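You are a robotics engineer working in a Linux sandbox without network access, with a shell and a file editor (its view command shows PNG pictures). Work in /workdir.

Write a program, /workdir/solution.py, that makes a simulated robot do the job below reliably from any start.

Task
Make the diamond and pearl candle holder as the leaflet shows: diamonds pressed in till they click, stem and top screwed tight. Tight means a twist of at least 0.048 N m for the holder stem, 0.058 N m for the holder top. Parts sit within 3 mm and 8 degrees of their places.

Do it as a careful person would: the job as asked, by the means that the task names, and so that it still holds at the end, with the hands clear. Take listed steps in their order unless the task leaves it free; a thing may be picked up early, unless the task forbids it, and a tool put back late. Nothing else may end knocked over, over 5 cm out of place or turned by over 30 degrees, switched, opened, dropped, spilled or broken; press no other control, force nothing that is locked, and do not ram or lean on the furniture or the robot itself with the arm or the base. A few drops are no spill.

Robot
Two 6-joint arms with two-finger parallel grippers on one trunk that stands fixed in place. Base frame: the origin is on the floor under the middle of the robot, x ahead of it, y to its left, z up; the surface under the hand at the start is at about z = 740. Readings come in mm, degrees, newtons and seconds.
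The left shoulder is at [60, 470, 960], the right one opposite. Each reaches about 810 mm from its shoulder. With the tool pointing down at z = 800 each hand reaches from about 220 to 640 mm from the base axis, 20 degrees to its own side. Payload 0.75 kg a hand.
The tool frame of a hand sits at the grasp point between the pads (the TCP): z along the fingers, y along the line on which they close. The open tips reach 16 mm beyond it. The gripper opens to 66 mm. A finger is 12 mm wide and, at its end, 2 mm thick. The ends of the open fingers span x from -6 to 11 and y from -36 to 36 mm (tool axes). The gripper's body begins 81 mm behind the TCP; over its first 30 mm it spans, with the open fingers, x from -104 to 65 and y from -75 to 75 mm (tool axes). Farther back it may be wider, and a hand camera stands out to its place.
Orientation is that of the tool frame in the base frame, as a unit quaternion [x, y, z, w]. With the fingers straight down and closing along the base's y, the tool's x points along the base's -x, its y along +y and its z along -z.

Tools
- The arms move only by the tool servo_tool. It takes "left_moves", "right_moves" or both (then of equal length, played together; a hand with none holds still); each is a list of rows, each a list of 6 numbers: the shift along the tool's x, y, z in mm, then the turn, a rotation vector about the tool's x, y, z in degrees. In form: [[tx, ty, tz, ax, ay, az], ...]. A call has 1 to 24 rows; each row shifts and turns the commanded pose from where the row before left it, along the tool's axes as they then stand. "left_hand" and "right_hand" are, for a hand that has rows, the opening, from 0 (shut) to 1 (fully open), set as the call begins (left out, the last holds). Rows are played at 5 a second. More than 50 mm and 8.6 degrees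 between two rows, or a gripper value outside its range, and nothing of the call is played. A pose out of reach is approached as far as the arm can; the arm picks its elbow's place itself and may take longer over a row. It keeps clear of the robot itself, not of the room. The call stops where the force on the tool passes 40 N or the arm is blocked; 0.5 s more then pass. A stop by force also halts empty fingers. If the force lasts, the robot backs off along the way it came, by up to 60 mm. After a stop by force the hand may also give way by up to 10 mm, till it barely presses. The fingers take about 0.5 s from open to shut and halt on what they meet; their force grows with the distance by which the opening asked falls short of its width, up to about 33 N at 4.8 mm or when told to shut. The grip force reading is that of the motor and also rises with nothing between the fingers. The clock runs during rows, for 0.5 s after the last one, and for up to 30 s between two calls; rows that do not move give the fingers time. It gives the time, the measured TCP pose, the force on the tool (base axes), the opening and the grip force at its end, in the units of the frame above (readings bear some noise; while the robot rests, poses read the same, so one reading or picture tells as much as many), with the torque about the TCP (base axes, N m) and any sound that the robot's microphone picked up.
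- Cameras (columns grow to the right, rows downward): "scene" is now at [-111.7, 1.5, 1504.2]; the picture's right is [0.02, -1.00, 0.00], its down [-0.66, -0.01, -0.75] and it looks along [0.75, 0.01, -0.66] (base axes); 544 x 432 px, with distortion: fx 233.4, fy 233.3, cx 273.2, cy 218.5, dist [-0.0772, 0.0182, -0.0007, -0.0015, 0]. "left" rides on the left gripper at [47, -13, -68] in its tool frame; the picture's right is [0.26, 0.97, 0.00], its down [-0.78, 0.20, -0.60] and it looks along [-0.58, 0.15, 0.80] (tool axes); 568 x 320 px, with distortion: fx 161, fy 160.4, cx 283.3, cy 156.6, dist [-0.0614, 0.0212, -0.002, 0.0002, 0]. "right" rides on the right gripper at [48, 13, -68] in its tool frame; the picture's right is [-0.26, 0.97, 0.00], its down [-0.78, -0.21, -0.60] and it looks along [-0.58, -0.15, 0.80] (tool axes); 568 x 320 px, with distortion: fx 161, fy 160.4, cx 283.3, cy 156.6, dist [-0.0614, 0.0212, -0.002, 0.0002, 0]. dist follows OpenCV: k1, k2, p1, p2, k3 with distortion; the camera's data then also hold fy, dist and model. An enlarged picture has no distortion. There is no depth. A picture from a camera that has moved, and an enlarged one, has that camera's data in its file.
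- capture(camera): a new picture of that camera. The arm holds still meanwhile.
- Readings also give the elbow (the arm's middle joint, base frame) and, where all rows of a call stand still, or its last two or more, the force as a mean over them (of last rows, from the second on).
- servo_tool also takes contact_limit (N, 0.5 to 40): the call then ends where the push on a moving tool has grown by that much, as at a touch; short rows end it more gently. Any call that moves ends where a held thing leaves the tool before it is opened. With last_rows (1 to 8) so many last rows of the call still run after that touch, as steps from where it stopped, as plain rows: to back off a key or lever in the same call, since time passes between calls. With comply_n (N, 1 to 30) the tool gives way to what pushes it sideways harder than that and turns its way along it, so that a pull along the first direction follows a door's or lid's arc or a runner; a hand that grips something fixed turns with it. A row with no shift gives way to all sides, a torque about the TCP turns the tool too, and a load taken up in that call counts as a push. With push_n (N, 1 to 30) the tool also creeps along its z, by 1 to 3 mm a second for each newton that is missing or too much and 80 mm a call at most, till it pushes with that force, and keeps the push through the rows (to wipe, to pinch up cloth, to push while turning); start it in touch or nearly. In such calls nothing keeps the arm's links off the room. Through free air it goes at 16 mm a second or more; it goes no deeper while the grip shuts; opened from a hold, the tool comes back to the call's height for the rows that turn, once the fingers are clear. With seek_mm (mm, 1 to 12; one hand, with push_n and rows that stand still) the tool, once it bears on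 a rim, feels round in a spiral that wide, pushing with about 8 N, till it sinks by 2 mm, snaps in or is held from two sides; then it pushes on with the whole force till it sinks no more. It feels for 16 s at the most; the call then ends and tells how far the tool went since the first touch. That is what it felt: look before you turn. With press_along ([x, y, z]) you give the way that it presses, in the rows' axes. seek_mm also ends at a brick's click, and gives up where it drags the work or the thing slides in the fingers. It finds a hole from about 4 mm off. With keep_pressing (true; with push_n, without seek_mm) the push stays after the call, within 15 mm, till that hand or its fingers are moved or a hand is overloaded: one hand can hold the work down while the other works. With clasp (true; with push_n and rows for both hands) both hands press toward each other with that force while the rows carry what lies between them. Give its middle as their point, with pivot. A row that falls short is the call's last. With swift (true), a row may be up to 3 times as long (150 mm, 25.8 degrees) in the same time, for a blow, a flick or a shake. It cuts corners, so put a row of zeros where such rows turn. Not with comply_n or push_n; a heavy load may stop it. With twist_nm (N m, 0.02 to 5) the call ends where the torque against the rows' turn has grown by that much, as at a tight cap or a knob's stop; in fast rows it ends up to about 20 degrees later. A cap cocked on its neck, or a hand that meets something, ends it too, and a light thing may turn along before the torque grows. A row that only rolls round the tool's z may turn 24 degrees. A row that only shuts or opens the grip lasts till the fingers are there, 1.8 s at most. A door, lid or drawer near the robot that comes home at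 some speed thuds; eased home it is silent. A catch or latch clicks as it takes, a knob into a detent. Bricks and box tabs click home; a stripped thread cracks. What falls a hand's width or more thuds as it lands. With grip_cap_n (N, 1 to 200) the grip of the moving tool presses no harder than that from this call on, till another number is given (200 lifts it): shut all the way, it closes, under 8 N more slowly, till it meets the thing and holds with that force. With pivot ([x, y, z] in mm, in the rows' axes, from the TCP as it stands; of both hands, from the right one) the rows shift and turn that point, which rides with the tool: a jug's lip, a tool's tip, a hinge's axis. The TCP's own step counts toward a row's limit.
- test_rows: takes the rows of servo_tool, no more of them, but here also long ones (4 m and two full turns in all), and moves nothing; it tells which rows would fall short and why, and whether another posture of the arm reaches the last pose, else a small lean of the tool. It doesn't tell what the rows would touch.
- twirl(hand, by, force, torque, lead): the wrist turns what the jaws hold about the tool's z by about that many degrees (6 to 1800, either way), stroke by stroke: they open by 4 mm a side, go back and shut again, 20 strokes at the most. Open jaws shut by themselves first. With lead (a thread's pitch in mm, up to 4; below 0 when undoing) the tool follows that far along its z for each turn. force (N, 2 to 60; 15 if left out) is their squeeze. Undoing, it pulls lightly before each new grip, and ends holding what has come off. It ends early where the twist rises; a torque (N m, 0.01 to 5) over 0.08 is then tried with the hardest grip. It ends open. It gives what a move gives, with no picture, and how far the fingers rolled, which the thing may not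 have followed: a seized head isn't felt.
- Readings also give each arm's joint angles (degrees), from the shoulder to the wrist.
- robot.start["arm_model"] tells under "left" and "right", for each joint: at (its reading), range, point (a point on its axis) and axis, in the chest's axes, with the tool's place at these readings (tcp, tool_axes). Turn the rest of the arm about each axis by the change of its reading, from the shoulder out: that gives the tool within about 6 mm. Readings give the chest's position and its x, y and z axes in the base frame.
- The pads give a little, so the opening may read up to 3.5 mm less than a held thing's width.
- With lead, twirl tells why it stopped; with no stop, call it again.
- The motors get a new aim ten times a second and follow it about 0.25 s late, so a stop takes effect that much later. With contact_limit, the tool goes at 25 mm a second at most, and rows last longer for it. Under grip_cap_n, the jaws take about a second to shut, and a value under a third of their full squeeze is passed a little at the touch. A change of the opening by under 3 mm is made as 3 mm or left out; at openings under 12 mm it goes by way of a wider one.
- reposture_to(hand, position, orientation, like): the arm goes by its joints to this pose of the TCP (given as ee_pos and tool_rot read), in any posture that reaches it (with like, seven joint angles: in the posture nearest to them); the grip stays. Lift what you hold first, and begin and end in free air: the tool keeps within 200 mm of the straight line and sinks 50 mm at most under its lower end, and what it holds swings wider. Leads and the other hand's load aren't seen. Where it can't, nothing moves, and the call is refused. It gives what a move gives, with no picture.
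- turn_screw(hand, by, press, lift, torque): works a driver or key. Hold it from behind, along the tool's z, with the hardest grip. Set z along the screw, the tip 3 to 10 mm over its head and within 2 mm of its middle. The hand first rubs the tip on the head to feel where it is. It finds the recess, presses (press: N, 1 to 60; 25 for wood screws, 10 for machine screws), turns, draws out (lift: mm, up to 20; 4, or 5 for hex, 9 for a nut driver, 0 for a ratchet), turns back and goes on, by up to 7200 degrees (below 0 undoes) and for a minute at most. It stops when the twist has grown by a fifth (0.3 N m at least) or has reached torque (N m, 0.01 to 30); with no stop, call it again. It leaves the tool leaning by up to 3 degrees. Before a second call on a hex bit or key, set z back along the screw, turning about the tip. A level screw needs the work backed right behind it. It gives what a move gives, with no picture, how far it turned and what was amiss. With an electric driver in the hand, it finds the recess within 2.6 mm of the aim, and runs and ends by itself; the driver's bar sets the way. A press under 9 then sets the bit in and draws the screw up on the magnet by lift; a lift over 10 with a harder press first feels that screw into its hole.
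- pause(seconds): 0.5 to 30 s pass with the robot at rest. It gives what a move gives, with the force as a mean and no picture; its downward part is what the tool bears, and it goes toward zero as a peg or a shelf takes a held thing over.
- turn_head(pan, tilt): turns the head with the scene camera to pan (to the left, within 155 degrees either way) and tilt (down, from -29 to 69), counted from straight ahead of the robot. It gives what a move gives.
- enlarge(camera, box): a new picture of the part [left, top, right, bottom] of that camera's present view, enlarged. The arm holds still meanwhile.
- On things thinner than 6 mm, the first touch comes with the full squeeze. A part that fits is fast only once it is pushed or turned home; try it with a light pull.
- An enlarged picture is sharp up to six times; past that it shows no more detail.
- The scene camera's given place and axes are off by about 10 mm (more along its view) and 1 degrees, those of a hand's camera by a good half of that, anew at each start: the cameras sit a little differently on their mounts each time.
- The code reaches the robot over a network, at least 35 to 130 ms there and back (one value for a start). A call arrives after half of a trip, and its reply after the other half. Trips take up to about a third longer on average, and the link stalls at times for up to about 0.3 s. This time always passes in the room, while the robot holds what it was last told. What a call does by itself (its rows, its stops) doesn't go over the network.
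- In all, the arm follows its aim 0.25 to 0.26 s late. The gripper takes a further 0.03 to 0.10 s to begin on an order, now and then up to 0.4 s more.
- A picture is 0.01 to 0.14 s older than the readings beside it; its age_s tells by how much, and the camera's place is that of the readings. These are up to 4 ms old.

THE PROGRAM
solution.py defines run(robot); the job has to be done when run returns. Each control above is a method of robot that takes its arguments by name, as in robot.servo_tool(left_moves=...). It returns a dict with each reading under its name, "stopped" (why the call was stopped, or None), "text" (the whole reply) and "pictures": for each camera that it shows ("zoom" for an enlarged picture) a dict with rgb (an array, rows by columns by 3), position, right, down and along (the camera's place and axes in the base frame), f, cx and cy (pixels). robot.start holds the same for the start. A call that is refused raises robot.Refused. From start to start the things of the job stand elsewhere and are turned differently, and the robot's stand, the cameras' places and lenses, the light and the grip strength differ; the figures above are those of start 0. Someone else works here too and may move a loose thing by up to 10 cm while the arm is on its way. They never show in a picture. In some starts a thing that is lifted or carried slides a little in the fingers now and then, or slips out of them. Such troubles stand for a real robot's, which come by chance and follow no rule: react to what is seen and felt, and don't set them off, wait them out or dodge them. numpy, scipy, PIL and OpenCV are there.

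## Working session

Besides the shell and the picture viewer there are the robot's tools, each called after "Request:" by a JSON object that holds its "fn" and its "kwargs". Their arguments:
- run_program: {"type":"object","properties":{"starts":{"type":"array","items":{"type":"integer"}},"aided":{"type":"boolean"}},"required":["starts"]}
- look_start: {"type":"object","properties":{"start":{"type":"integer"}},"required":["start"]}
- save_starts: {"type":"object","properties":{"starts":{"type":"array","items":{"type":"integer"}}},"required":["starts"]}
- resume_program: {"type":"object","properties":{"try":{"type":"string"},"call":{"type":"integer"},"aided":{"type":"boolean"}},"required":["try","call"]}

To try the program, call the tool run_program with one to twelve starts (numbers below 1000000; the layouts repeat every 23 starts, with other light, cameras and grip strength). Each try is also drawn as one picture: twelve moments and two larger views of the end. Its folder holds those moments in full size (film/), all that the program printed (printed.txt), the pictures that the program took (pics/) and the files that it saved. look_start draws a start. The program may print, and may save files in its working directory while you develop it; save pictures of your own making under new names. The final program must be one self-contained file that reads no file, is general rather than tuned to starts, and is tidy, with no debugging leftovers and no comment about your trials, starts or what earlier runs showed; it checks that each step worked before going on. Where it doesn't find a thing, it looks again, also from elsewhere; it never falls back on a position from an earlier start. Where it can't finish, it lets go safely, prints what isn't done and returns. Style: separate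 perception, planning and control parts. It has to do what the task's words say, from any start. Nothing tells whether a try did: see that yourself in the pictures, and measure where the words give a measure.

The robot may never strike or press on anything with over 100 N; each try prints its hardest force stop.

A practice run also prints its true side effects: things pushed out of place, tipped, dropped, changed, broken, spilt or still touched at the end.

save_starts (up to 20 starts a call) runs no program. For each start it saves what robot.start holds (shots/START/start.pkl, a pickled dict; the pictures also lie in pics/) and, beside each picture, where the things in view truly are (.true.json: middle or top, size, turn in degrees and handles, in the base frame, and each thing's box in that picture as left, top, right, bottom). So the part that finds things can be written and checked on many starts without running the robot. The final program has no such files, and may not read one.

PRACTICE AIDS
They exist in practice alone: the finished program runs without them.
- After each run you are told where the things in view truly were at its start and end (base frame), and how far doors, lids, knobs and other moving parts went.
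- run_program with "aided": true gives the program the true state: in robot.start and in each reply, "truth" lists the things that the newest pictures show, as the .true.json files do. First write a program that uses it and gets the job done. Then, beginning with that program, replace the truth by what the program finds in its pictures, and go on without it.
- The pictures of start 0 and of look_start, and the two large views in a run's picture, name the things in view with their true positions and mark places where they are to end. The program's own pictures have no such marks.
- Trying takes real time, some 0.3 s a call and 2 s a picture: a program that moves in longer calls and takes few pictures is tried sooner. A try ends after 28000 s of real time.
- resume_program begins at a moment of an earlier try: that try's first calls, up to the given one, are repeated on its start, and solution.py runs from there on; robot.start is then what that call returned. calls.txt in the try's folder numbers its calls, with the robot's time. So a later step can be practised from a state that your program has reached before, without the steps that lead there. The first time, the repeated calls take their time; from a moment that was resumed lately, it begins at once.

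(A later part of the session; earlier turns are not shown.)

```bash
cd /workdir; grep -v "found\|stand \|fingers" runs/034_start3/o.txt | cut -c1-170 | sed -n 1,175p
```

```text
[0] === STEP 0 None t 0 cpu 0 wall 0
[59] residuals [0.8, 0.9, 4.4, 1.1, 3.1, 1.9, 2.2, 1.6, 1.2, 1.9, 4.0, 2.1, 9.8, 1.9, 2.2, 3.6, 2.2, 1.6]
[59] === STEP 1 diamond t 129 cpu 4 wall 68
[68] holder None (0.53, array([469.24,  -5.07, 739.68]))
[70]   holder sup 0.80 n 640 at [468.8  -5.3 739.8] tilt 0 moved [-0.5 -0.3 -0.2] 0 deg err [-0.2 -1.3 -0.2] truetilt 0 yawerr -0
[70] tow right 1.109671562351748 [[461.13  -5.03 739.79]
 [415.27  -3.2  739.87]
 [369.4   -1.37 739.94]]
[72]   holder sup 0.75 n 518 at [469.3  -5.6 739.8] tilt 0 moved [ 0.6 -0.2  0. ] 0 deg err [ 0.3 -1.6 -0.2] truetilt 0 yawerr -0
[74]   reach reaching for the holder foot [-0.25  0.38 -0.08] None
[75]   shut 17.0
[76]   towed None 16.3 [8.4, 7.9, -6.7]
[80]   holder sup 0.48 n 550 at [340.3   2.1 739.5] tilt 0 moved [-3.7  7.1 -0.5] 0 deg err [ 0.3 -1.9 -0.5] truetilt 0 yawerr -5
[86] inspect diamond sup 0.67 n 360 at [459.3 331.9 750.6] tilt 63 moved [2. 1. 0.] 49 deg err [ 0.  -0.8 -0.1] truetilt 63
[86] grasp plan_grasp left 49.8 [30. 33.  3. -0. 11. 34.]
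[88]   confirm sup 0.79 n 172 at [459.5 332.  750.7] tilt 64 moved [0.2 0.1 0.1] 3 deg err [ 0.4 -0.5  0.1] truetilt 63
[90]   reach reaching for the diamond [-1.06  0.48  0.24] None
[91]   shut 20.4
[94]   held sup 0.71 n 118 at [447.1 -38.6 792. ] tilt 4 moved [ 0.2 -0.2 -0. ] 4 deg err [-0.8  0.6 -0.6] truetilt 0
[96]   holder sup 0.62 n 265 at [339.5   3.5 738.7] tilt 0 moved [-0.9  1.4 -0.9] 0 deg err [-0.5 -0.5 -1.3] truetilt 0 yawerr -0
[97]   over miss [-0.2  0.3 -0.6] F [-0.2, 0.3, 2.8] gap 20.4 
[98]   in miss [ 0.3  0.8 -6.8] F [-0.2, 1.3, 4.8] gap 20.4 
[104]   holder sup 0.31 n 497 at [337.    2.7 738.4] tilt 0 moved [-2.5 -0.8 -0.3] 0 deg err [-3.  -1.3 -1.6] truetilt 0 yawerr -1
[104] TROUBLE the holder is no longer where it was
[114] holder (0.61, array([340.21,   2.07, 739.29])) (0.57, array([340.22,   2.08, 739.28]))
[116]   holder sup 0.70 n 525 at [340.    1.9 739.1] tilt 0 moved [-0.2 -0.2 -0.9] 0 deg err [ 0.  -2.1 -0.9] truetilt 0 yawerr -0
[117]   sits sup 0.80 n 181 at [367.3 -12.5 766.4] tilt 1 moved [-0.1  0.2  0.8] 1 deg err [ 0.3 -1.5 -1.2] truetilt 0
[119]   holder sup 0.81 n 516 at [340.    1.4 739.5] tilt 0 moved [-0.  -0.4  0.4] 0 deg err [-0.  -2.6 -0.5] truetilt 0 yawerr -0
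[121]   reach reaching for a diamond [0.1  0.38 0.43] None
[122]   press 15 [1.2, -0.3, 17.6] [ 0.38  0.22 -1.48] snap
[123] === STEP 2 diamond t 228 cpu 22 wall 150
[134] holder (0.62, array([340.2 ,   2.08, 739.28])) (0.57, array([340.21,   2.08, 739.29]))
[138] inspect diamond sup 0.63 n 350 at [464.5 219.5 765.2] tilt 0 moved [-0.5  1.  -0.5] 91 deg err [-0.5 -0.5  0.6] truetilt 0
[138] grasp plan_grasp left 17.6 [20. 20.  4. -0.  9. 34.]
[140]   confirm sup 0.67 n 174 at [465.  219.4 764.9] tilt 2 moved [ 0.4 -0.1 -0.3] 2 deg err [-0.1 -0.5  0.3] truetilt 0
[142]   reach reaching for the diamond [-1.14  0.56  0.56] None
[143]   shut 20.0
[146]   held sup 0.69 n 168 at [390.7 -40.9 792.4] tilt 5 moved [ 0.2  0.1 -0.1] 2 deg err [-0.6  0.1 -1.2] truetilt 4
[148]   holder sup 0.63 n 504 at [338.6   3.4 738.6] tilt 0 moved [-1.6  1.4 -1.4] 0 deg err [-1.4 -0.6 -1.4] truetilt 0 yawerr -0
[150]   over miss [ 0.2 -0.4  0.5] F [0.1, -2.6, 3.5] gap 20.0 
[151]   in miss [-0.3  0.4 -6.5] F [-3.8, 8.0, 2.1] gap 20.0 
[157]   holder sup 0.51 n 491 at [339.1   3.5 738.5] tilt 0 moved [ 0.5  0.1 -0.1] 0 deg err [-0.9 -0.5 -1.5] truetilt 0 yawerr -0
[158]   sits sup 0.74 n 166 at [341.1 -28.2 765.3] tilt 1 moved [ 1.2 -0.7  0.3] 1 deg err [ 0.1 -1.1 -2.3] truetilt 0
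[160]   holder sup 0.73 n 183 at [339.    3.4 739.1] tilt 0 moved [-0.1 -0.1  0.6] 0 deg err [-1.  -0.6 -0.9] truetilt 0 yawerr 1
[162]   reach reaching for a diamond [-0.74 -0.21  0.14] None
[163]   press 15 [-1.1, 0.1, 17.0] [ 0.02 -0.88 -2.14] snap
[164] === STEP 3 diamond t 289 cpu 32 wall 204
[175] holder (0.59, array([339.97,   2.03, 739.6 ])) (0.45, array([338.53,   3.46, 740.48]))
[179] inspect diamond sup 0.64 n 349 at [464.5 167.6 765.1] tilt 0 moved [-0.   1.5 -1. ] 110 deg err [-0.5 -0.4  0.5] truetilt 0
[179] grasp plan_grasp left 19.0 [15. 15.  4. -0.  9. 34.]
[182]   confirm sup 0.80 n 169 at [464.1 167.8 765.3] tilt 1 moved [-0.3  0.2  0.2] 1 deg err [-0.9 -0.2  0.7] truetilt 0
[184]   reach reaching for the diamond [-0.12 -0.32  0.03] None
[185]   shut 20.0
[188]   held sup 0.72 n 81 at [405.9  -7.4 787.5] tilt 88 moved [-1.8  0.2  1.7] 88 deg err [3.1 0.3 1.4] truetilt 0
[191]   reach putting the diamond down [ 0.02 -0.4   3.82] None
[198] inspect diamond sup 0.46 n 351 at [373.8 198.7 750.9] tilt 137 moved [13.8 -1.  -4.5] 119 deg err [1.4 1.  3.5] truetilt 90
[198] grasp plan_grasp left 177.4 [ 30. 107.   4.  -0.  10.  34.]
[200]   confirm sup 0.39 n 196 at [372.  197.4 751.1] tilt 135 moved [-1.8 -1.3  0.2] 5 deg err [-0.5 -0.6  3.7] truetilt 90
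[202]   reach reaching for the diamond [-1.05  1.61 -0.2 ] None
[203]   shut 21.5
[206]   held sup 0.74 n 146 at [362.4 191.9 789.3] tilt 102 moved [-2.5 -0.2  1.4] 38 deg err [-0.1 -0.5 -1. ] truetilt 90
[209]   reach putting the diamond down [-0.98  1.16 -0.31] None
[216] inspect diamond sup 0.72 n 385 at [359.9 200.3 749.7] tilt 61 moved [ 0.9 -0.9 -1.6] 4 deg err [ 0.1 -0.1 -1.1] truetilt 63
[216] grasp plan_grasp left 21.9 [30. 31.  4. -0. 11. 34.]
[218]   confirm sup 0.74 n 221 at [360.  200.2 750.6] tilt 61 moved [ 0.1 -0.   0.9] 1 deg err [ 0.2 -0.2 -0.2] truetilt 63
[220]   reach reaching for the diamond [-0.93  0.12 -0.27] None
[221]   shut 20.4
[224]   held sup 0.70 n 161 at [438.9   7.3 791.9] tilt 16 moved [ 0.2 -0.5 -0.2] 1 deg err [-1.1  1.2 -0.6] truetilt 16
[226]   holder sup 0.45 n 421 at [339.    3.8 738.5] tilt 0 moved [-1.   1.8 -1.5] 0 deg err [-1.  -0.2 -1.5] truetilt 0 yawerr -0
[227]   over miss [0.1 0.4 0.7] F [0.5, -0.2, 4.0] gap 20.4 
[228]   in miss [ 0.2  0.7 -6.2] F [2.2, -1.6, 3.6] gap 20.4 
[234]   holder sup 0.43 n 404 at [338.5   3.6 738.2] tilt 0 moved [-0.5 -0.3 -0.3] 0 deg err [-1.5 -0.4 -1.8] truetilt 0 yawerr -0
[235]   sits sup 0.56 n 180 at [364.9  19.4 764.7] tilt 1 moved [ 0.1 -0.5  0. ] 1 deg err [-1.1 -0.7 -2.9] truetilt 0
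[237]   holder sup 0.58 n 304 at [338.9   3.1 737.9] tilt 0 moved [ 0.4 -0.5 -0.3] 0 deg err [-1.1 -0.9 -2.1] truetilt 0 yawerr -0
[239]   reach reaching for a diamond [0.72 1.25 0.59] None
[240]   press 15 [-5.7, 9.7, 18.9] [1.32 0.15 0.1 ] 
[241]   press 6 [-3.4, 5.0, 26.6] [ 1.19  1.21 -0.7 ] snap
[242] === STEP 4 diamond t 422 cpu 51 wall 310
[253] holder (0.55, array([339.99,   1.89, 739.64])) (0.44, array([338.41,   2.34, 741.  ]))
[257] inspect diamond sup 0.20 n 304 at [ 474.  -275.5  767.6] tilt 137 moved [  7.  -10.9   4.7] 62 deg err [ 133.2 -250.9    7.3] truetilt 0
[262] inspect diamond sup 0.60 n 349 at [514.6 167.4 764.6] tilt 0 moved [-0.8  1.1 -1.2] 64 deg err [-0.4 -0.6 -0. ] truetilt 0
[262] grasp plan_grasp left 20.8 [20. 20.  4.  0. 11. 34.]
[265]   confirm sup 0.72 n 174 at [514.4 167.5 764.6] tilt 2 moved [-0.2  0.1  0.1] 2 deg err [-0.7 -0.6  0. ] truetilt 0
[267]   reach reaching for the diamond [0.53 0.26 0.21] None
[268]   shut 20.4
[271]   held sup 0.50 n 163 at [290.  -56.  789.9] tilt 4 moved [-0.8  0.   2.4] 1 deg err [-1.1 -1.7 -4.7] truetilt 3
[273]   holder sup 0.62 n 350 at [338.9   4.2 739. ] tilt 0 moved [-1.   2.3 -1. ] 0 deg err [-1.1  0.2 -1. ] truetilt 0 yawerr -0
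[274]   over miss [-0.   0.2 -0.6] F [0.7, -0.6, 3.4] gap 20.4 
[275]   in miss [-0.1 -0.4 -5.3] F [-0.3, -0.2, 3.5] gap 20.4 
[281]   holder sup 0.51 n 347 at [339.2   3.3 738.3] tilt 0 moved [ 0.3 -0.8 -0.7] 0 deg err [-0.8 -0.7 -1.7] truetilt 0 yawerr -0
[282]   sits sup 0.64 n 181 at [313.2 -13.1 765.5] tilt 1 moved [ 0.4 -0.2  0.7] 1 deg err [ 0.2 -0.2 -2.1] truetilt 0
[284]   holder sup 0.80 n 218 at [339.1   3.2 738.6] tilt 0 moved [-0.2 -0.1  0.3] 0 deg err [-0.9 -0.8 -1.4] truetilt 0 yawerr -0
[286]   reach reaching for a diamond [0.15 0.14 0.57] None
[287]   press 15 [-4.4, 6.7, 16.1] [ 0.66 -0.67 -0.73] 
[288]   press 6 [-6.4, 11.1, 21.6] [ 0.31  0.21 -1.62] snap
[289] === STEP 5 diamond t 499 cpu 63 wall 372
[300] holder (0.55, array([339.96,   1.86, 739.7 ])) (0.48, array([337.72,   2.78, 740.98]))
[304] inspect diamond sup 0.71 n 402 at [598.4 352.1 750.9] tilt 63 moved [-0.1  1.2  0.3] 47 deg err [-0.7 -0.7  0.3] truetilt 63
[304] grasp plan_grasp left 78.2 [31. 32.  3. -0. 12. 34.]
[306]   confirm sup 0.74 n 173 at [598.8 352.1 750.9] tilt 63 moved [ 0.4  0.  -0.1] 4 deg err [-0.6 -0.7  0.2] truetilt 63
[308]   reach reaching for the diamond [-0.95 -0.03 -0.2 ] None
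[309]   shut 20.4
[313]   held sup 0.78 n 128 at [266.1  76.5 793.7] tilt 4 moved [ 0.7 -0.4 -0.2] 4 deg err [ 0.2 -0.7 -0.9] truetilt 0
[315]   holder sup 0.51 n 133 at [339.9   3.2 738.1] tilt 0 moved [-0.1  1.4 -1.9] 0 deg err [-0.1  0.2 -1.9] truetilt 0 yawerr 9
[318]   over miss [-0.1 -0.1  0.3] F [-3.6, 4.4, 3.6] gap 20.4 
[319]   in miss [ 0.5 -1.7  1.1] F [-2.5, 4.5, 12.5] gap 20.4 
[321]   over miss [ 0.4 -0.2 -0.1] F [0.4, 0.3, 2.4] gap 20.4 
[322]   in miss [ 1.2 -1.3  1.1] F [-2.8, 6.2, 15.1] gap 20.4 
[326]   over miss [ 0.1 -0.1 -0. ] F [-4.0, 5.0, 3.3] gap 20.4 
[327]   in miss [ 1.2 -2.6  1.2] F [-6.5, 10.0, 13.9] gap 20.4 
[331]   over miss [-0.4  0.7 -0.5] F [-4.8, 6.2, 2.8] gap 20.4 
[332]   in miss [ 1.5 -1.6  1.2] F [-1.5, 3.0, 13.8] gap 20.4 
[334] TROUBLE the diamond does not go into its place
[344] holder (0.55, array([340.22,   1.76, 739.47])) (0.43, array([337.96,   2.69, 740.72]))
[346]   held sup 0.73 n 128 at [269.6  80.7 792.8] tilt 2 moved [-0.2  0.   0. ] 2 deg err [-0.3 -0.2 -0.8] truetilt 5
[348]   holder sup 0.40 n 137 at [339.6   3.7 738.5] tilt 0 moved [-0.6  2.  -1.5] 0 deg err [-0.4  0.7 -1.5] truetilt 0 yawerr -2
[348] TROUBLE the holder is no longer where it was
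[351]   reach putting the diamond down [-0.57  1.12 -0.57] None
[364] holder (0.55, array([340.23,   1.77, 739.46])) (0.42, array([338.34,   2.43, 740.92]))
[368] inspect diamond sup 0.68 n 365 at [358.8 202.4 750. ] tilt 63 moved [ 0.9  2.6 -0.8] 52 deg err [-0.7 -0.7 -0.6] truetilt 63
[368] grasp plan_grasp left 26.0 [30. 33.  4.  0. 11. 34.]
[371]   confirm sup 0.70 n 222 at [358.7 202.8 750.4] tilt 62 moved [-0.1  0.4  0.4] 1 deg err [-0.8 -0.4 -0.3] truetilt 63
[373]   reach reaching for the diamond [ 0.22 -0.16  0.51] None
[374]   shut 20.4
[377]   held sup 0.56 n 167 at [273.8 -40.  787.3] tilt 21 moved [-3.2  0.2  6.7] 6 deg err [-2.6 -3.8 -6.1] truetilt 15
[380]   reach putting the diamond down [-0.87  1.17  0.2 ] None
[387] inspect diamond sup 0.05 n 201 at [372.5 205.  756.1] tilt 96 moved [13.4  3.8  4.3] 156 deg err [-30.2  12.4   7.5] truetilt 63
[387] TROUBLE the diamond could not be turned upright
[397] holder (0.55, array([340.21,   1.76, 739.48])) (0.47, array([337.95,   2.65, 740.66]))
[401] inspect diamond sup 0.71 n 437 at [402.7 195.4 749.8] tilt 63 moved [ 0.9  1.4 -0.7] 31 deg err [-0.3  0.1 -0.8] truetilt 63
[401] grasp plan_grasp left 55.2 [31. 33.  4.  0. 12. 34.]
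[404]   confirm sup 0.79 n 212 at [402.6 195.6 750.2] tilt 63 moved [-0.2  0.2  0.4] 2 deg err [-0.4  0.4 -0.5] truetilt 63
[406]   reach reaching for the diamond [0.83 0.34 0.07] None
[407]   shut 20.4
[410]   held sup 0.62 n 161 at [268.7 -33.8 792.3] tilt 16 moved [ 0.4 -0.3 -0.6] 0 deg err [-0.1  0.1 -2.2] truetilt 15
[412]   holder sup 0.47 n 330 at [339.7   3.7 739.7] tilt 0 moved [-0.5  1.9 -0.3] 0 deg err [-0.3  0.7 -0.3] truetilt 0 yawerr 0
[413]   over miss [0.7 0.2 0.2] F [1.3, -2.3, 3.4] gap 20.0 
[414]   in miss [ 0.2  0.1 -6.1] F [1.9, -0.6, 2.7] gap 20.0 
[420]   holder sup 0.41 n 296 at [339.1   3.  737.7] tilt 0 moved [-0.7 -0.6 -2. ] 0 deg err [-0.9  0.  -2.3] truetilt 0 yawerr -0
[421]   sits sup 0.71 n 177 at [311.3  17.1 765.4] tilt 1 moved [-0.4 -0.6  1.2] 1 deg err [-0.6 -0.9 -2.2] truetilt 0
[424]   holder sup 0.69 n 130 at [339.9   3.4 739. ] tilt 0 moved [0.8 0.3 1.3] 0 deg err [-0.1  0.4 -1. ] truetilt 0 yawerr -9
[426]   reach reaching for a diamond [ 0.69  0.88 -0.09] None
[427]   press 15 [-3.2, 5.1, 18.1] [ 1.25  0.9  -1.86] snap
[428] === STEP 6 diamond t 719 cpu 101 wall 572
[439] holder (0.47, array([337.61,   1.7 , 739.81])) (0.48, array([338.01,   2.71, 740.4 ]))
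[444] inspect diamond sup 0.28 n 408 at [614.1 162.9 758.2] tilt 92 moved [ 6.6  1.1 -6.3] 84 deg err [-8.3 -4.9  5.3] truetilt 180
[444] TROUBLE no diamond is to be had
[454] holder (0.53, array([340.03,   1.66, 739.77])) (0.51, array([338.06,   2.74, 740.34]))
[454] TROUBLE no diamond is to be had
[463] holder (0.55, array([340.01,   1.68, 739.73])) (0.42, array([337.89,   2.02, 740.83]))
[463] TROUBLE no diamond is to be had
[472] holder (0.53, array([340.03,   1.67, 739.74])) (0.49, array([338.  ,   2.73, 740.39]))
[472] TROUBLE no diamond is to be had
[481] holder (0.54, array([340.05,   1.68, 739.69])) (0.48, array([337.97,   2.65, 740.43]))
[481] TROUBLE no diamond is to be had
[490] holder (0.5, array([339.76,   1.63, 739.9 ])) (0.5, array([338.03,   2.72, 740.38]))
[490] TROUBLE no diamond is to be had
[499] holder (0.52, array([338.05,   2.7 , 740.6 ])) (0.5, array([337.96,   2.7 , 740.49]))
[499] TROUBLE no diamond is to be had
[508] holder (0.52, array([339.92,   1.64, 739.83])) (0.5, array([337.9 ,   2.68, 740.58]))
[514] inspect diamond sup 0.26 n 371 at [572.5 116.2 754.2] tilt 33 moved [-11.1   2.1   3.6] 85 deg err [-55.5 -51.9  -1.9] truetilt 180
[514] TROUBLE no diamond is to be had
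[524] holder (0.48, array([337.88,   1.79, 739.87])) (0.46, array([337.99,   2.56, 740.6 ]))
[524] TROUBLE no diamond is to be had
[533] holder (0.54, array([339.96,   1.67, 739.82])) (0.45, array([338.5 ,   2.32, 740.96]))
[533] TROUBLE no diamond is to be had
[533] END t 824 cpu 165 wall 717 left 8
```

```bash
cd /workdir; cat dev/tile.py; f=runs/034_start3/fits; python3 dev/tile.py /tmp/t.png 2 1.3 $f/0104_holder.jpg $f/0315_holder.jpg $f/0080_holder.jpg $f/0420_holder.jpg $f/0188_held.jpg $f/0377_held.jpg
```

```text
import sys,cv2,numpy as np
# usage: tile.py out cols scale files...
out,cols,sc=sys.argv[1],int(sys.argv[2]),float(sys.argv[3])
fs=sys.argv[4:]
ims=[cv2.imread(f) for f in fs]
ims=[cv2.resize(i,None,fx=sc,fy=sc,interpolation=cv2.INTER_AREA if sc<1 else cv2.INTER_CUBIC) for i in ims]
H=max(i.shape[0] for i in ims);W=max(i.shape[1] for i in ims)
rows=(len(ims)+cols-1)//cols
o=np.zeros((rows*H,cols*W,3),np.uint8)
for k,(i,f) in enumerate(zip(ims,fs)):
    cv2.putText(i,f.split('/')[-1][:-4],(3,12),0,0.4,(0,255,255),1)
    o[k//cols*H:k//cols*H+i.shape[0],k%cols*W:k%cols*W+i.shape[1]]=i
cv2.imwrite(out,o)
```

View /tmp/t.png

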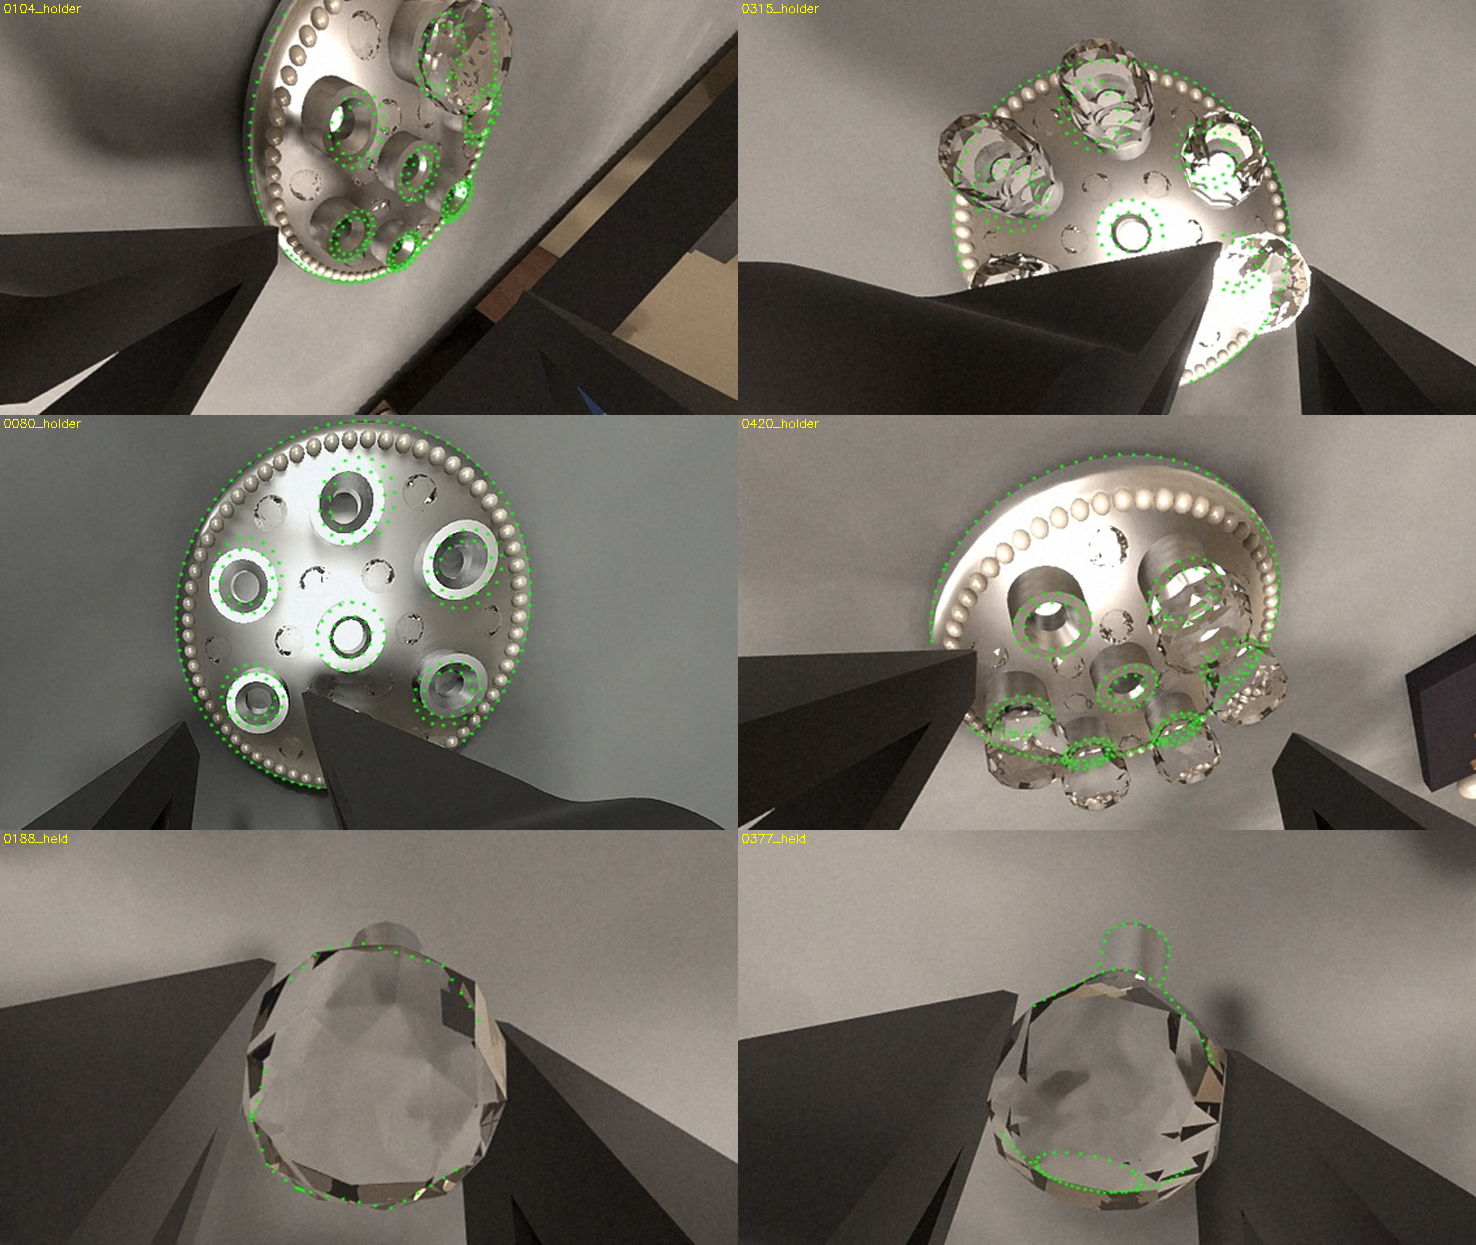

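```bash
cd /workdir; f=runs/034_start3/fits; python3 dev/tile.py /tmp/t.png 1 1.2 $f/0198_inspect.jpg $f/0444_inspect.jpg $f/0262_inspect.jpg; grep -v "found\|stand \|fingers\|reach reach\|shut\|\] holder\|grasp" runs/034_start0/o.txt | cut -c1-165 | awk '/STEP 7/{p=1} p||/TROUBLE|STEP|tow|held|inspect/' | sed -n 1,112p
```

```text
[0] === STEP 0 None t 0 cpu 0 wall 0
[56] === STEP 1 diamond t 113 cpu 4 wall 60
[67] tow right 3.571636243151083 [[518.18 -89.78 740.91]
[74]   towed None 16.2 [6.6, 5.2, -5.3]
[84] inspect diamond sup 0.78 n 376 at [342.4  57.3 750.5] tilt 89 moved [ 5.3 -0.3 -6.5] 89 deg err [ 1.3 -1.8  0.4] truetilt 90
[92]   held sup 0.80 n 158 at [351.9  70.4 790.9] tilt 91 moved [-0.1  0.1  0.5] 1 deg err [ 1.7 -1.8 -0.1] truetilt 90
[102] inspect diamond sup 0.72 n 400 at [326.  168.8 750.4] tilt 88 moved [-3.7 -1.8 -1.8] 25 deg err [ 2.1 -2.3  0.2] truetilt 90
[110]   held sup 0.74 n 168 at [320.9 175.6 793. ] tilt 88 moved [ 0.7  0.2 -0.5] 0 deg err [ 0.9 -2.5 -0.1] truetilt 90
[120] inspect diamond sup 0.78 n 373 at [329.7 170.7 750.5] tilt 62 moved [ 0.6 -0.1 -0.7] 1 deg err [ 1.7 -2.1 -0.2] truetilt 63
[128]   held sup 0.77 n 123 at [ 368.6 -118.7  793.9] tilt 4 moved [ 0.4  0.2 -0.9] 4 deg err [ 1.6 -2.9 -1.7] truetilt 2
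[153] === STEP 2 diamond t 266 cpu 18 wall 176
[168] inspect diamond sup 0.76 n 371 at [426.6 142.4 750.5] tilt 88 moved [ 0.3 -1.3 -0.5] 112 deg err [ 2.3 -2.   0.4] truetilt 90
[176]   held sup 0.89 n 132 at [370.4 137.2 791.6] tilt 89 moved [ 0.  -0.2 -0.2] 1 deg err [ 2.1 -3.1 -0.5] truetilt 90
[186] inspect diamond sup 0.76 n 384 at [295.8 136.2 750.4] tilt 61 moved [-4.2 -1.1 -3.5] 4 deg err [ 2.5 -2.  -0.4] truetilt 63
[195]   held sup 0.78 n 157 at [317.9 -90.7 790.6] tilt 17 moved [ 0.4  0.  -0.5] 1 deg err [ 1.8 -1.7 -0.8] truetilt 18
[226] === STEP 3 diamond t 383 cpu 38 wall 279
[242] inspect diamond sup 0.69 n 350 at [475.6 117.8 765.1] tilt 0 moved [-1.1 -1.5  0.5] 5 deg err [ 1.6 -3.2  0.5] truetilt 0
[251]   held sup 0.72 n 166 at [ 276.8 -115.   793.2] tilt 6 moved [-0.2  0.1  0. ] 1 deg err [ 1.5 -1.9 -1.4] truetilt 6
[270] === STEP 4 diamond t 450 cpu 46 wall 334
[286] inspect diamond sup 0.79 n 399 at [489.6 210.9 752.4] tilt 113 moved [-1.6 -2.5  1.8] 148 deg err [ 1.5 -2.7  0.8] truetilt 114
[294]   held sup 0.84 n 143 at [416.2 267.8 792.6] tilt 115 moved [-0.6  0.2 -0.6] 2 deg err [ 1.2 -2.7  0.1] truetilt 114
[304] inspect diamond sup 0.73 n 384 at [301.4 139.  749.9] tilt 61 moved [ 1.9 -2.8 -0.9] 8 deg err [ 2.  -2.  -0.9] truetilt 63
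[312]   held sup 0.79 n 167 at [400.2   4.3 793.9] tilt 9 moved [ 1.2 -0.1 -0.7] 1 deg err [ 1.  -1.2  0.3] truetilt 10
[337] TROUBLE the diamond does not go into its place
[349]   held sup 0.78 n 166 at [398.2   3.3 790.8] tilt 8 moved [ 0.1  0.  -0.1] 0 deg err [ 1.  -1.2  0.2] truetilt 10
[390] === STEP 5 diamond t 641 cpu 89 wall 524
[405] inspect diamond sup 0.76 n 371 at [508.3 285.2 750.7] tilt 88 moved [ 5.5  0.9 -5.7] 56 deg err [ 1.4 -3.3  0.6] truetilt 90
[413]   held sup 0.94 n 137 at [503.8 289.1 791. ] tilt 89 moved [ 0.3 -0.1 -0.1] 1 deg err [ 1.8 -3.4  1. ] truetilt 90
[423] inspect diamond sup 0.71 n 407 at [451.  350.8 751.1] tilt 63 moved [ 0.9 -0.1 -1.6] 8 deg err [ 2.  -3.3  0.5] truetilt 63
[433]   held sup 0.70 n 161 at [278.2 -85.9 786.9] tilt 25 moved [-2.7  0.9  5.8] 7 deg err [-0.1 -5.5 -6.3] truetilt 18
[443] inspect diamond sup 0.05 n 178 at [460.7 338.9 765.2] tilt 120 moved [ 10.3 -11.9  13. ] 157 deg err [ 1.6 31.3 18. ] truetilt 63
[443] TROUBLE the diamond could not be turned upright
[457] inspect diamond sup 0.75 n 400 at [463.5 305.3 750.9] tilt 63 moved [-0.9 -0.5  0.1] 83 deg err [ 2.1 -2.9  0.3] truetilt 63
[466]   held sup 0.81 n 160 at [261.7 -72.4 786.8] tilt 18 moved [ 0.9 -0.  -0.7] 2 deg err [ 1.8 -1.3 -0.6] truetilt 20
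[486] === STEP 6 diamond t 791 cpu 108 wall 643
[501] inspect diamond sup 0.68 n 351 at [524.5  65.  764.9] tilt 0 moved [ 0.4 -1.1 -1.2] 116 deg err [ 1.5 -3.   0.3] truetilt 0
[507] TROUBLE reaching for the diamond: something is in the way
[522] inspect diamond sup 0.70 n 349 at [524.4  64.9 764.7] tilt 0 moved [-0.2 -2.4 -0.9] 88 deg err [ 1.3 -3.1  0.1] truetilt 0
[531]   held sup 0.80 n 166 at [297.4 107.9 793.1] tilt 7 moved [-0.5  0.1 -0.2] 1 deg err [ 2.7 -1.8  0.5] truetilt 6
[550] TROUBLE the holder is no longer where it was
[571] === STEP 7 holder stem t 912 cpu 128 wall 759
[586] inspect holder stem sup 0.90 n 616 at [585.2 115.1 792.8] tilt 0 moved [-1.5 -2.1  0.8] 0 deg err [ 1.2 -2.9 -0.2] truetilt 0
[588]   confirm sup 0.77 n 259 at [585.5 115.5 793. ] tilt 1 moved [0.3 0.4 0.3] 0 deg err [ 1.5 -2.5  0. ] truetilt 0
[594]   held sup 0.88 n 114 at [318.8 122.4 815.7] tilt 0 moved [0.1 0.2 1. ] 0 deg err [ 1.8 -2.6 -1.3] truetilt 1
[596]   holder sup 0.80 n 127 at [313.3 -26.7 739.1] tilt 0 moved [-0.1 -1.5 -0.9] 0 deg err [ 1.3 -2.7 -0.9] truetilt 0 yawerr -8
[599]   over miss [ 0.6 -0.4 -0.9] F [0.6, -1.2, 3.1] gap 6.8 
[600]   in miss [ 0.1 -0.7 -2.6] F [-2.6, 4.6, 9.2] gap 6.8 
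[601]   pressed miss [ 0.3 -0.4  1.4] F [-3.6, 4.8, 12.5] gap 6.8 
[607]   holder sup 0.54 n 465 at [312.1 -27.6 741. ] tilt 0 moved [-1.1 -0.9  1.9] 0 deg err [ 0.1 -3.6  1. ] truetilt 0 yawerr 1
[608]   sits sup 0.83 n 308 at [313.8 -26.6 797.5] tilt 1 moved [ 1.6  0.9 -1.6] 1 deg err [ 1.8 -2.6 -0.5] truetilt 0
[610]   holder sup 0.58 n 440 at [313.4 -26.7 741.1] tilt 0 moved [1.2 0.8 0. ] 0 deg err [ 1.4 -2.7  1.1] truetilt 0 yawerr 9
[617]   stroke 309 309 0 [311.1 -24.2 819.6] F [3.5, -7.0, 16.8] Mz 0.06 gap 6.5  foot [312.0, -24.0, 749.0] yaw 45 t0 stem [312.0, -24.0, 797.0] yaw -139 t0
[623]   holder sup 0.57 n 427 at [313.6 -26.4 741. ] tilt 0 moved [-0.2  0.2 -0. ] 0 deg err [ 1.6 -2.4  1. ] truetilt 0 yawerr 1
[629]   stroke 309 618 0 [310.2 -24.  816.6] F [3.6, -5.8, 17.3] Mz 0.05 gap 6.8  foot [312.0, -24.0, 749.0] yaw 45 t0 stem [312.0, -24.0, 796.0] yaw -88 t0
[635]   holder sup 0.67 n 429 at [313.6 -26.6 739.9] tilt 0 moved [ 0.6 -0.6 -1.2] 0 deg err [ 1.6 -2.6 -0.1] truetilt 0 yawerr 1
[642]   stroke 309 928 0 [311.2 -24.5 814.9] F [2.6, -4.8, 15.7] Mz 0.04 gap 6.8  foot [312.0, -24.0, 749.0] yaw 45 t0 stem [312.0, -24.0, 795.0] yaw -37 t0
[648]   holder sup 0.68 n 424 at [312.6 -25.1 739.1] tilt 0 moved [-0.4 -0.1 -0.7] 0 deg err [ 1.6 -2.1 -0.9] truetilt 0 yawerr -6
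[654]   stroke 148 1076 1 [314.2 -27.3 816.1] F [3.4, -7.4, 2.4] Mz -0.1 gap 6.8 stopped in row 21 (left hand): the torque grew by the amount foot [311.0, -23.0, 749
[659]   holder sup 0.72 n 425 at [313.  -25.7 739.2] tilt 0 moved [ 0.7 -1.3  0.1] 0 deg err [ 2.  -2.7 -0.8] truetilt 0 yawerr 2
[665]   stroke 4 1080 2 [313.7 -23.6 813.7] F [5.8, -9.4, 2.4] Mz -0.1 gap 6.8 stopped in row 3 (left hand): the torque grew by the amount  foot [312.0, -24.0, 749.0
[669]   extra [314.9 -23.  813.4] F [-1.6, 4.4, 6.4] Mz 0.13 gap 6.8  foot [312.0, -24.0, 749.0] yaw 45 t0 stem [312.0, -24.0, 794.0] yaw 178 t0
[675]   holder sup 0.68 n 481 at [313.5 -25.  738.7] tilt 0 moved [ 0.6  0.7 -0.5] 0 deg err [ 2.5 -2.  -1.3] truetilt 0 yawerr -1
[676]   sits sup 0.77 n 278 at [312.5 -25.4 793.4] tilt 0 moved [-1.  -0.4  0.5] 0 deg err [ 1.5 -2.4 -0.6] truetilt 0
[676] === STEP 8 white pearl t 1099 cpu 136 wall 959
[690] inspect white pearl sup 0.96 n 318 at [ 458.5 -254.5  763. ] tilt 0 moved [-1.1  1.4  1. ] 1 deg err [2.5 0.5 1. ] truetilt 0
[692]   confirm sup 0.97 n 163 at [ 458.6 -254.6  763.2] tilt 1 moved [ 0.2 -0.   0.2] 0 deg err [2.6 0.4 1.2] truetilt 0
[695] TROUBLE reaching for the white pearl: something is in the way
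[710] inspect white pearl sup 0.95 n 312 at [ 458.6 -254.7  762.9] tilt 0 moved [-1.   1.2  0.9] 2 deg err [2.6 0.3 0.9] truetilt 0
[712]   confirm sup 0.99 n 163 at [ 458.7 -254.6  763.2] tilt 1 moved [0.1 0.1 0.2] 0 deg err [2.7 0.4 1.2] truetilt 0
[715] TROUBLE reaching for the white pearl: something is in the way
[730] inspect white pearl sup 0.95 n 312 at [ 458.8 -254.4  763.1] tilt 1 moved [-0.8  1.5  1.1] 1 deg err [2.8 0.6 1.1] truetilt 0
[732]   confirm sup 0.98 n 163 at [ 458.6 -254.5  763.1] tilt 1 moved [-0.1 -0.  -0. ] 0 deg err [2.6 0.5 1.1] truetilt 0
[735] TROUBLE reaching for the white pearl: something is in the way
[750] inspect white pearl sup 0.96 n 312 at [ 458.1 -254.5  763.1] tilt 0 moved [-1.   1.3  1.1] 1 deg err [2.1 0.5 1.1] truetilt 0
[752]   confirm sup 0.99 n 163 at [ 458.2 -254.4  763.2] tilt 1 moved [0.2 0.1 0. ] 0 deg err [2.2 0.6 1.2] truetilt 0
[755] TROUBLE reaching for the white pearl: something is in the way
[770] inspect white pearl sup 0.96 n 312 at [ 458.2 -254.4  762.5] tilt 0 moved [-0.9  1.3  0.5] 2 deg err [2.2 0.6 0.5] truetilt 0
[773]   confirm sup 0.98 n 165 at [ 458.3 -254.7  763. ] tilt 1 moved [ 0.1 -0.3  0.5] 1 deg err [2.3 0.3 1. ] truetilt 0
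[776] TROUBLE reaching for the white pearl: something is in the way
[791] inspect white pearl sup 0.96 n 312 at [ 458.3 -254.5  763.1] tilt 0 moved [-0.8  1.2  1.1] 1 deg err [2.3 0.5 1.1] truetilt 0
[793]   confirm sup 0.99 n 163 at [ 458.4 -254.4  763.1] tilt 1 moved [ 0.1  0.1 -0. ] 0 deg err [2.4 0.6 1.1] truetilt 0
[796] TROUBLE reaching for the white pearl: something is in the way
[811] inspect white pearl sup 0.95 n 318 at [ 458.2 -254.3  763.3] tilt 0 moved [-0.9  1.4  1.2] 1 deg err [2.2 0.7 1.3] truetilt 0
[813]   confirm sup 0.97 n 163 at [ 458.3 -254.3  763.2] tilt 1 moved [ 0.1  0.1 -0. ] 0 deg err [2.3 0.7 1.2] truetilt 0
[816] TROUBLE reaching for the white pearl: something is in the way
[831] inspect white pearl sup 0.97 n 324 at [ 458.1 -254.5  763. ] tilt 0 moved [-1.   1.3  1. ] 2 deg err [2.1 0.5 1. ] truetilt 0
[833]   confirm sup 0.98 n 163 at [ 458.2 -254.2  763.2] tilt 1 moved [0.1 0.2 0.2] 0 deg err [2.2 0.8 1.2] truetilt 0
[836] TROUBLE reaching for the white pearl: something is in the way
[851] inspect white pearl sup 0.95 n 312 at [ 458.3 -254.3  763. ] tilt 1 moved [-0.8  1.4  1. ] 1 deg err [2.3 0.7 1. ] truetilt 0
[853]   confirm sup 0.99 n 162 at [ 458.2 -254.3  763.2] tilt 1 moved [-0.1 -0.1  0.3] 0 deg err [2.2 0.7 1.2] truetilt 0
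[856] TROUBLE reaching for the white pearl: something is in the way
[871] inspect white pearl sup 0.97 n 312 at [ 458.  -254.4  762.9] tilt 0 moved [-1.1  1.3  0.9] 1 deg err [2.  0.6 0.9] truetilt 0
[873]   confirm sup 0.98 n 163 at [ 458.1 -254.3  763.1] tilt 1 moved [0.1 0.1 0.2] 0 deg err [2.1 0.7 1.1] truetilt 0
[876] TROUBLE reaching for the white pearl: something is in the way
[878] END t 1343 cpu 183 wall 1159 left 6
```

View /tmp/t.png

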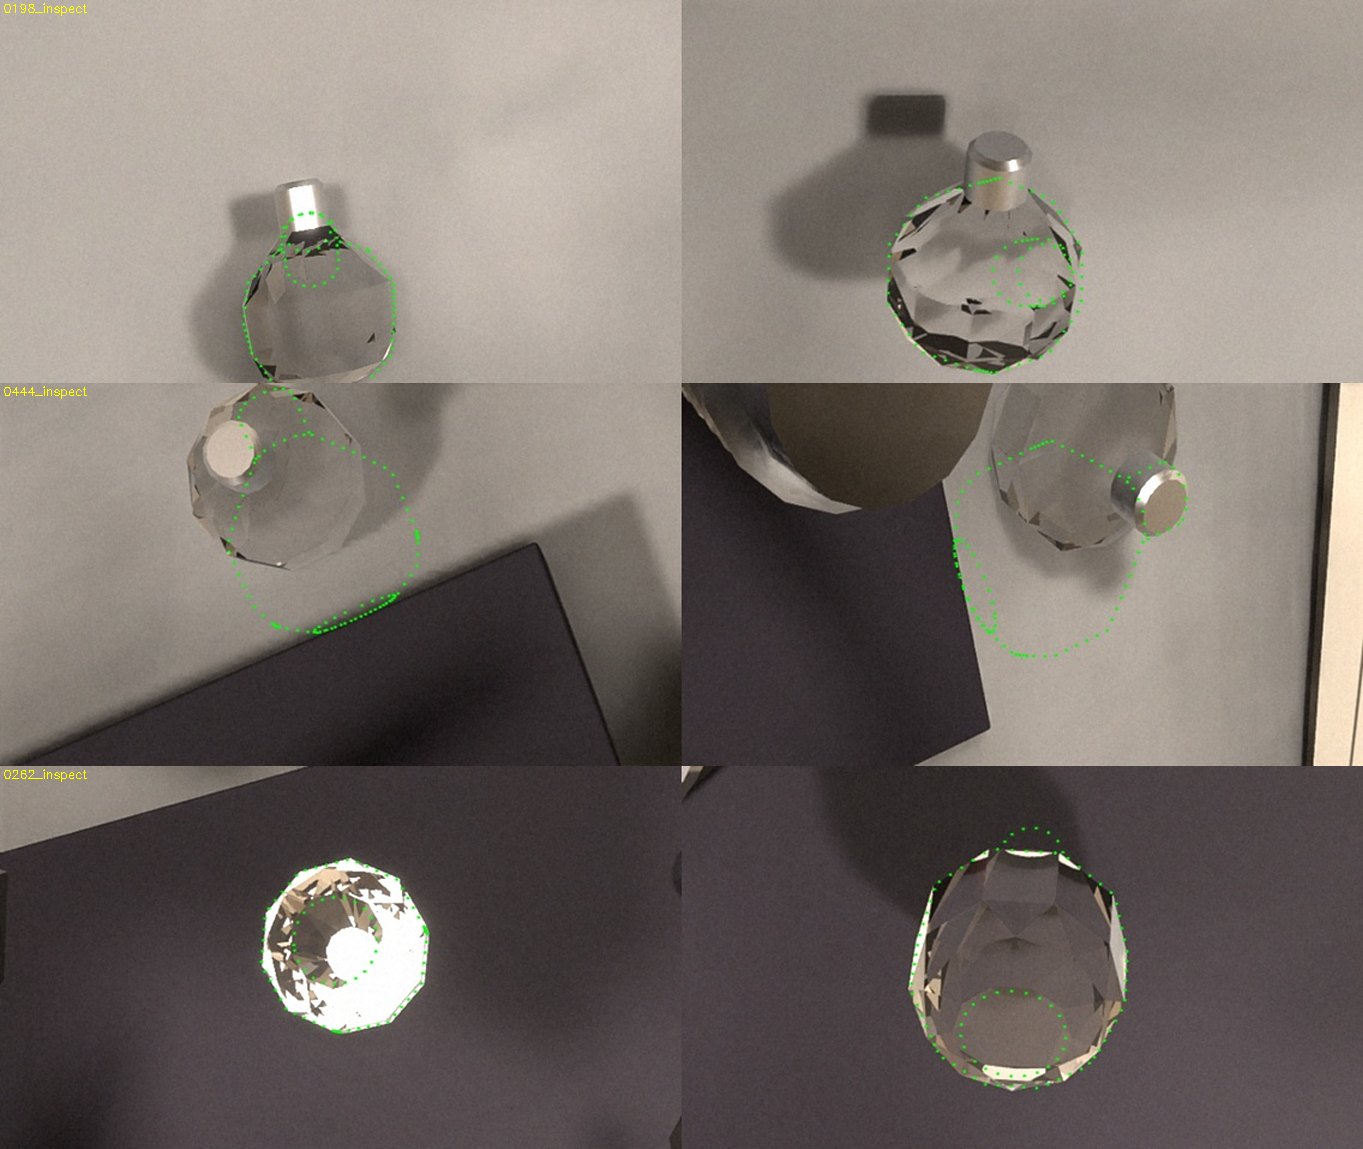

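```bash
cd /workdir; grep "^\[\(69[0-9]\|71[0-5]\|50[1-7]\|32[0-9]\|33[0-7]\|31[2-9]\|3[5-8][0-9]\|550\)\]" runs/034_start0/o.txt | grep -v "found" | cut -c1-175; grep "stroke\|extra" runs/034_start0/o.txt | tail -3 | cut -c100-300; f=runs/034_start0/fits; python3 dev/tile.py /tmp/t.png 2 1.1 $f/0690_inspect.jpg $f/0692_confirm.jpg
```

```text
[312]   held sup 0.79 n 167 at [400.2   4.3 793.9] tilt 9 moved [ 1.2 -0.1 -0.7] 1 deg err [ 1.  -1.2  0.3] truetilt 10
[314]   holder sup 0.60 n 351 at [313.1 -26.1 739.3] tilt 0 moved [-0.7 -0.8 -0.7] 0 deg err [ 2.1 -2.1 -0.7] truetilt 0 yawerr 0
[315]   over miss [ 0.1  0.  -1.1] F [-1.0, -1.0, 2.2] gap 20.5 
[316]   in miss [ 0.4 -0.2 -2.1] F [-2.1, 4.7, 8.2] gap 20.5 
[324]   over miss [ 1.  -2.4  1.4] F [-2.8, 3.2, 2.9] gap 20.5 
[325]   in miss [ 1.5 -2.  -1.8] F [-3.5, 4.9, 5.2] gap 20.5 
[329]   over miss [-0.1  0.6  0.8] F [-5.3, 7.5, 2.6] gap 20.5 
[330]   in miss [ 1.3 -1.   0.3] F [-5.4, 10.4, 12.0] gap 20.5 
[334]   over miss [0.1 0.1 0.2] F [0.6, -0.6, 3.7] gap 20.5 
[335]   in miss [-0.3 -0.2 -2.8] F [-4.2, 6.8, 10.3] gap 20.5 
[337] TROUBLE the diamond does not go into its place
[351]   holder sup 0.59 n 363 at [313.  -26.  739.1] tilt 0 moved [-0.7 -0.9 -0.9] 0 deg err [ 2.  -2.  -0.9] truetilt 0 yawerr -0
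[359]   over miss [ 0.1  0.5 -0.4] F [-1.4, 1.7, 1.9] gap 20.2 
[360]   in miss [ 0.8  0.3 -2.5] F [-1.8, 5.5, 10.7] gap 20.2 
[368]   over miss [-1.   0.6 -2.5] F [-1.5, 3.2, 2.8] gap 19.8 
[369]   in miss [ 0.2  0.9 -1.3] F [-2.0, 5.6, 12.0] gap 20.2 
[375]   over miss [-0.8 -0.2  0.7] F [-4.9, 7.1, 2.8] gap 19.8 
[376]   in miss [-0.3 -0.3 -5.6] F [-4.4, 7.4, 2.5] gap 19.8 
[382]   holder sup 0.53 n 334 at [312.7 -26.  739.2] tilt 0 moved [-0.4 -0.   0.1] 0 deg err [ 0.7 -2.  -0.8] truetilt 0 yawerr -0
[383]   sits sup 0.68 n 169 at [334.7  -4.7 765.6] tilt 1 moved [-0.  -0.5 -0.1] 1 deg err [ 0.7 -2.7 -2. ] truetilt 0
[385]   holder sup 0.73 n 299 at [313. -26. 739.] tilt 0 moved [ 0.4 -0.1 -0.2] 0 deg err [ 1. -2. -1.] truetilt 0 yawerr -0
[387]   reach reaching for a diamond [-0.03 -1.02 -0.1 ] None
[388]   press 15 [1.3, -2.7, 19.7] [ 0.49 -1.57 -0.35] 
[389]   press 6 [0.9, -2.1, 26.2] [ 0.16 -0.67 -1.06] snap
[501] inspect diamond sup 0.68 n 351 at [524.5  65.  764.9] tilt 0 moved [ 0.4 -1.1 -1.2] 116 deg err [ 1.5 -3.   0.3] truetilt 0
[501] grasp plan_grasp left 21.0 [20. 20.  4. -0. 11. 34.]
[504]   confirm sup 0.76 n 177 at [524.4  65.4 764.9] tilt 2 moved [-0.1  0.4 -0. ] 2 deg err [ 1.5 -2.6  0.3] truetilt 0
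[506]   reach reaching for the diamond [ 2.37 -2.81  2.19] None
[507] TROUBLE reaching for the diamond: something is in the way
[550]   holder sup 0.35 n 204 at [311.  -28.1 738.9] tilt 0 moved [-2.3 -1.8  0.1] 0 deg err [-1.  -4.1 -1.1] truetilt 0 yawerr -2
[550] TROUBLE the holder is no longer where it was
[690] inspect white pearl sup 0.96 n 318 at [ 458.5 -254.5  763. ] tilt 0 moved [-1.1  1.4  1. ] 1 deg err [2.5 0.5 1. ] truetilt 0
[690] grasp plan_grasp right 13.1 [ 0.  0.  3. -0.  8. 36.]
[692]   confirm sup 0.97 n 163 at [ 458.6 -254.6  763.2] tilt 1 moved [ 0.2 -0.   0.2] 0 deg err [2.6 0.4 1.2] truetilt 0
[694]   reach reaching for the white pearl [4.   5.17 3.19] None
[695] TROUBLE reaching for the white pearl: something is in the way
[710] inspect white pearl sup 0.95 n 312 at [ 458.6 -254.7  762.9] tilt 0 moved [-1.   1.2  0.9] 2 deg err [2.6 0.3 0.9] truetilt 0
[710] grasp plan_grasp right 9.1 [ 0.  0.  3.  0.  8. 36.]
[712]   confirm sup 0.99 n 163 at [ 458.7 -254.6  763.2] tilt 1 moved [0.1 0.1 0.2] 0 deg err [2.7 0.4 1.2] truetilt 0
[714]   reach reaching for the white pearl [3.99 3.25 3.53] None
[715] TROUBLE reaching for the white pearl: something is in the way
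(left hand): the torque grew by the amount foot [311.0, -23.0, 749.0] yaw 45 t0 stem [311.0, -23.0, 794.0] yaw -178 t0
ft hand): the torque grew by the amount  foot [312.0, -24.0, 749.0] yaw 45 t0 stem [312.0, -24.0, 794.0] yaw -178 t0
w 45 t0 stem [312.0, -24.0, 794.0] yaw 178 t0
```

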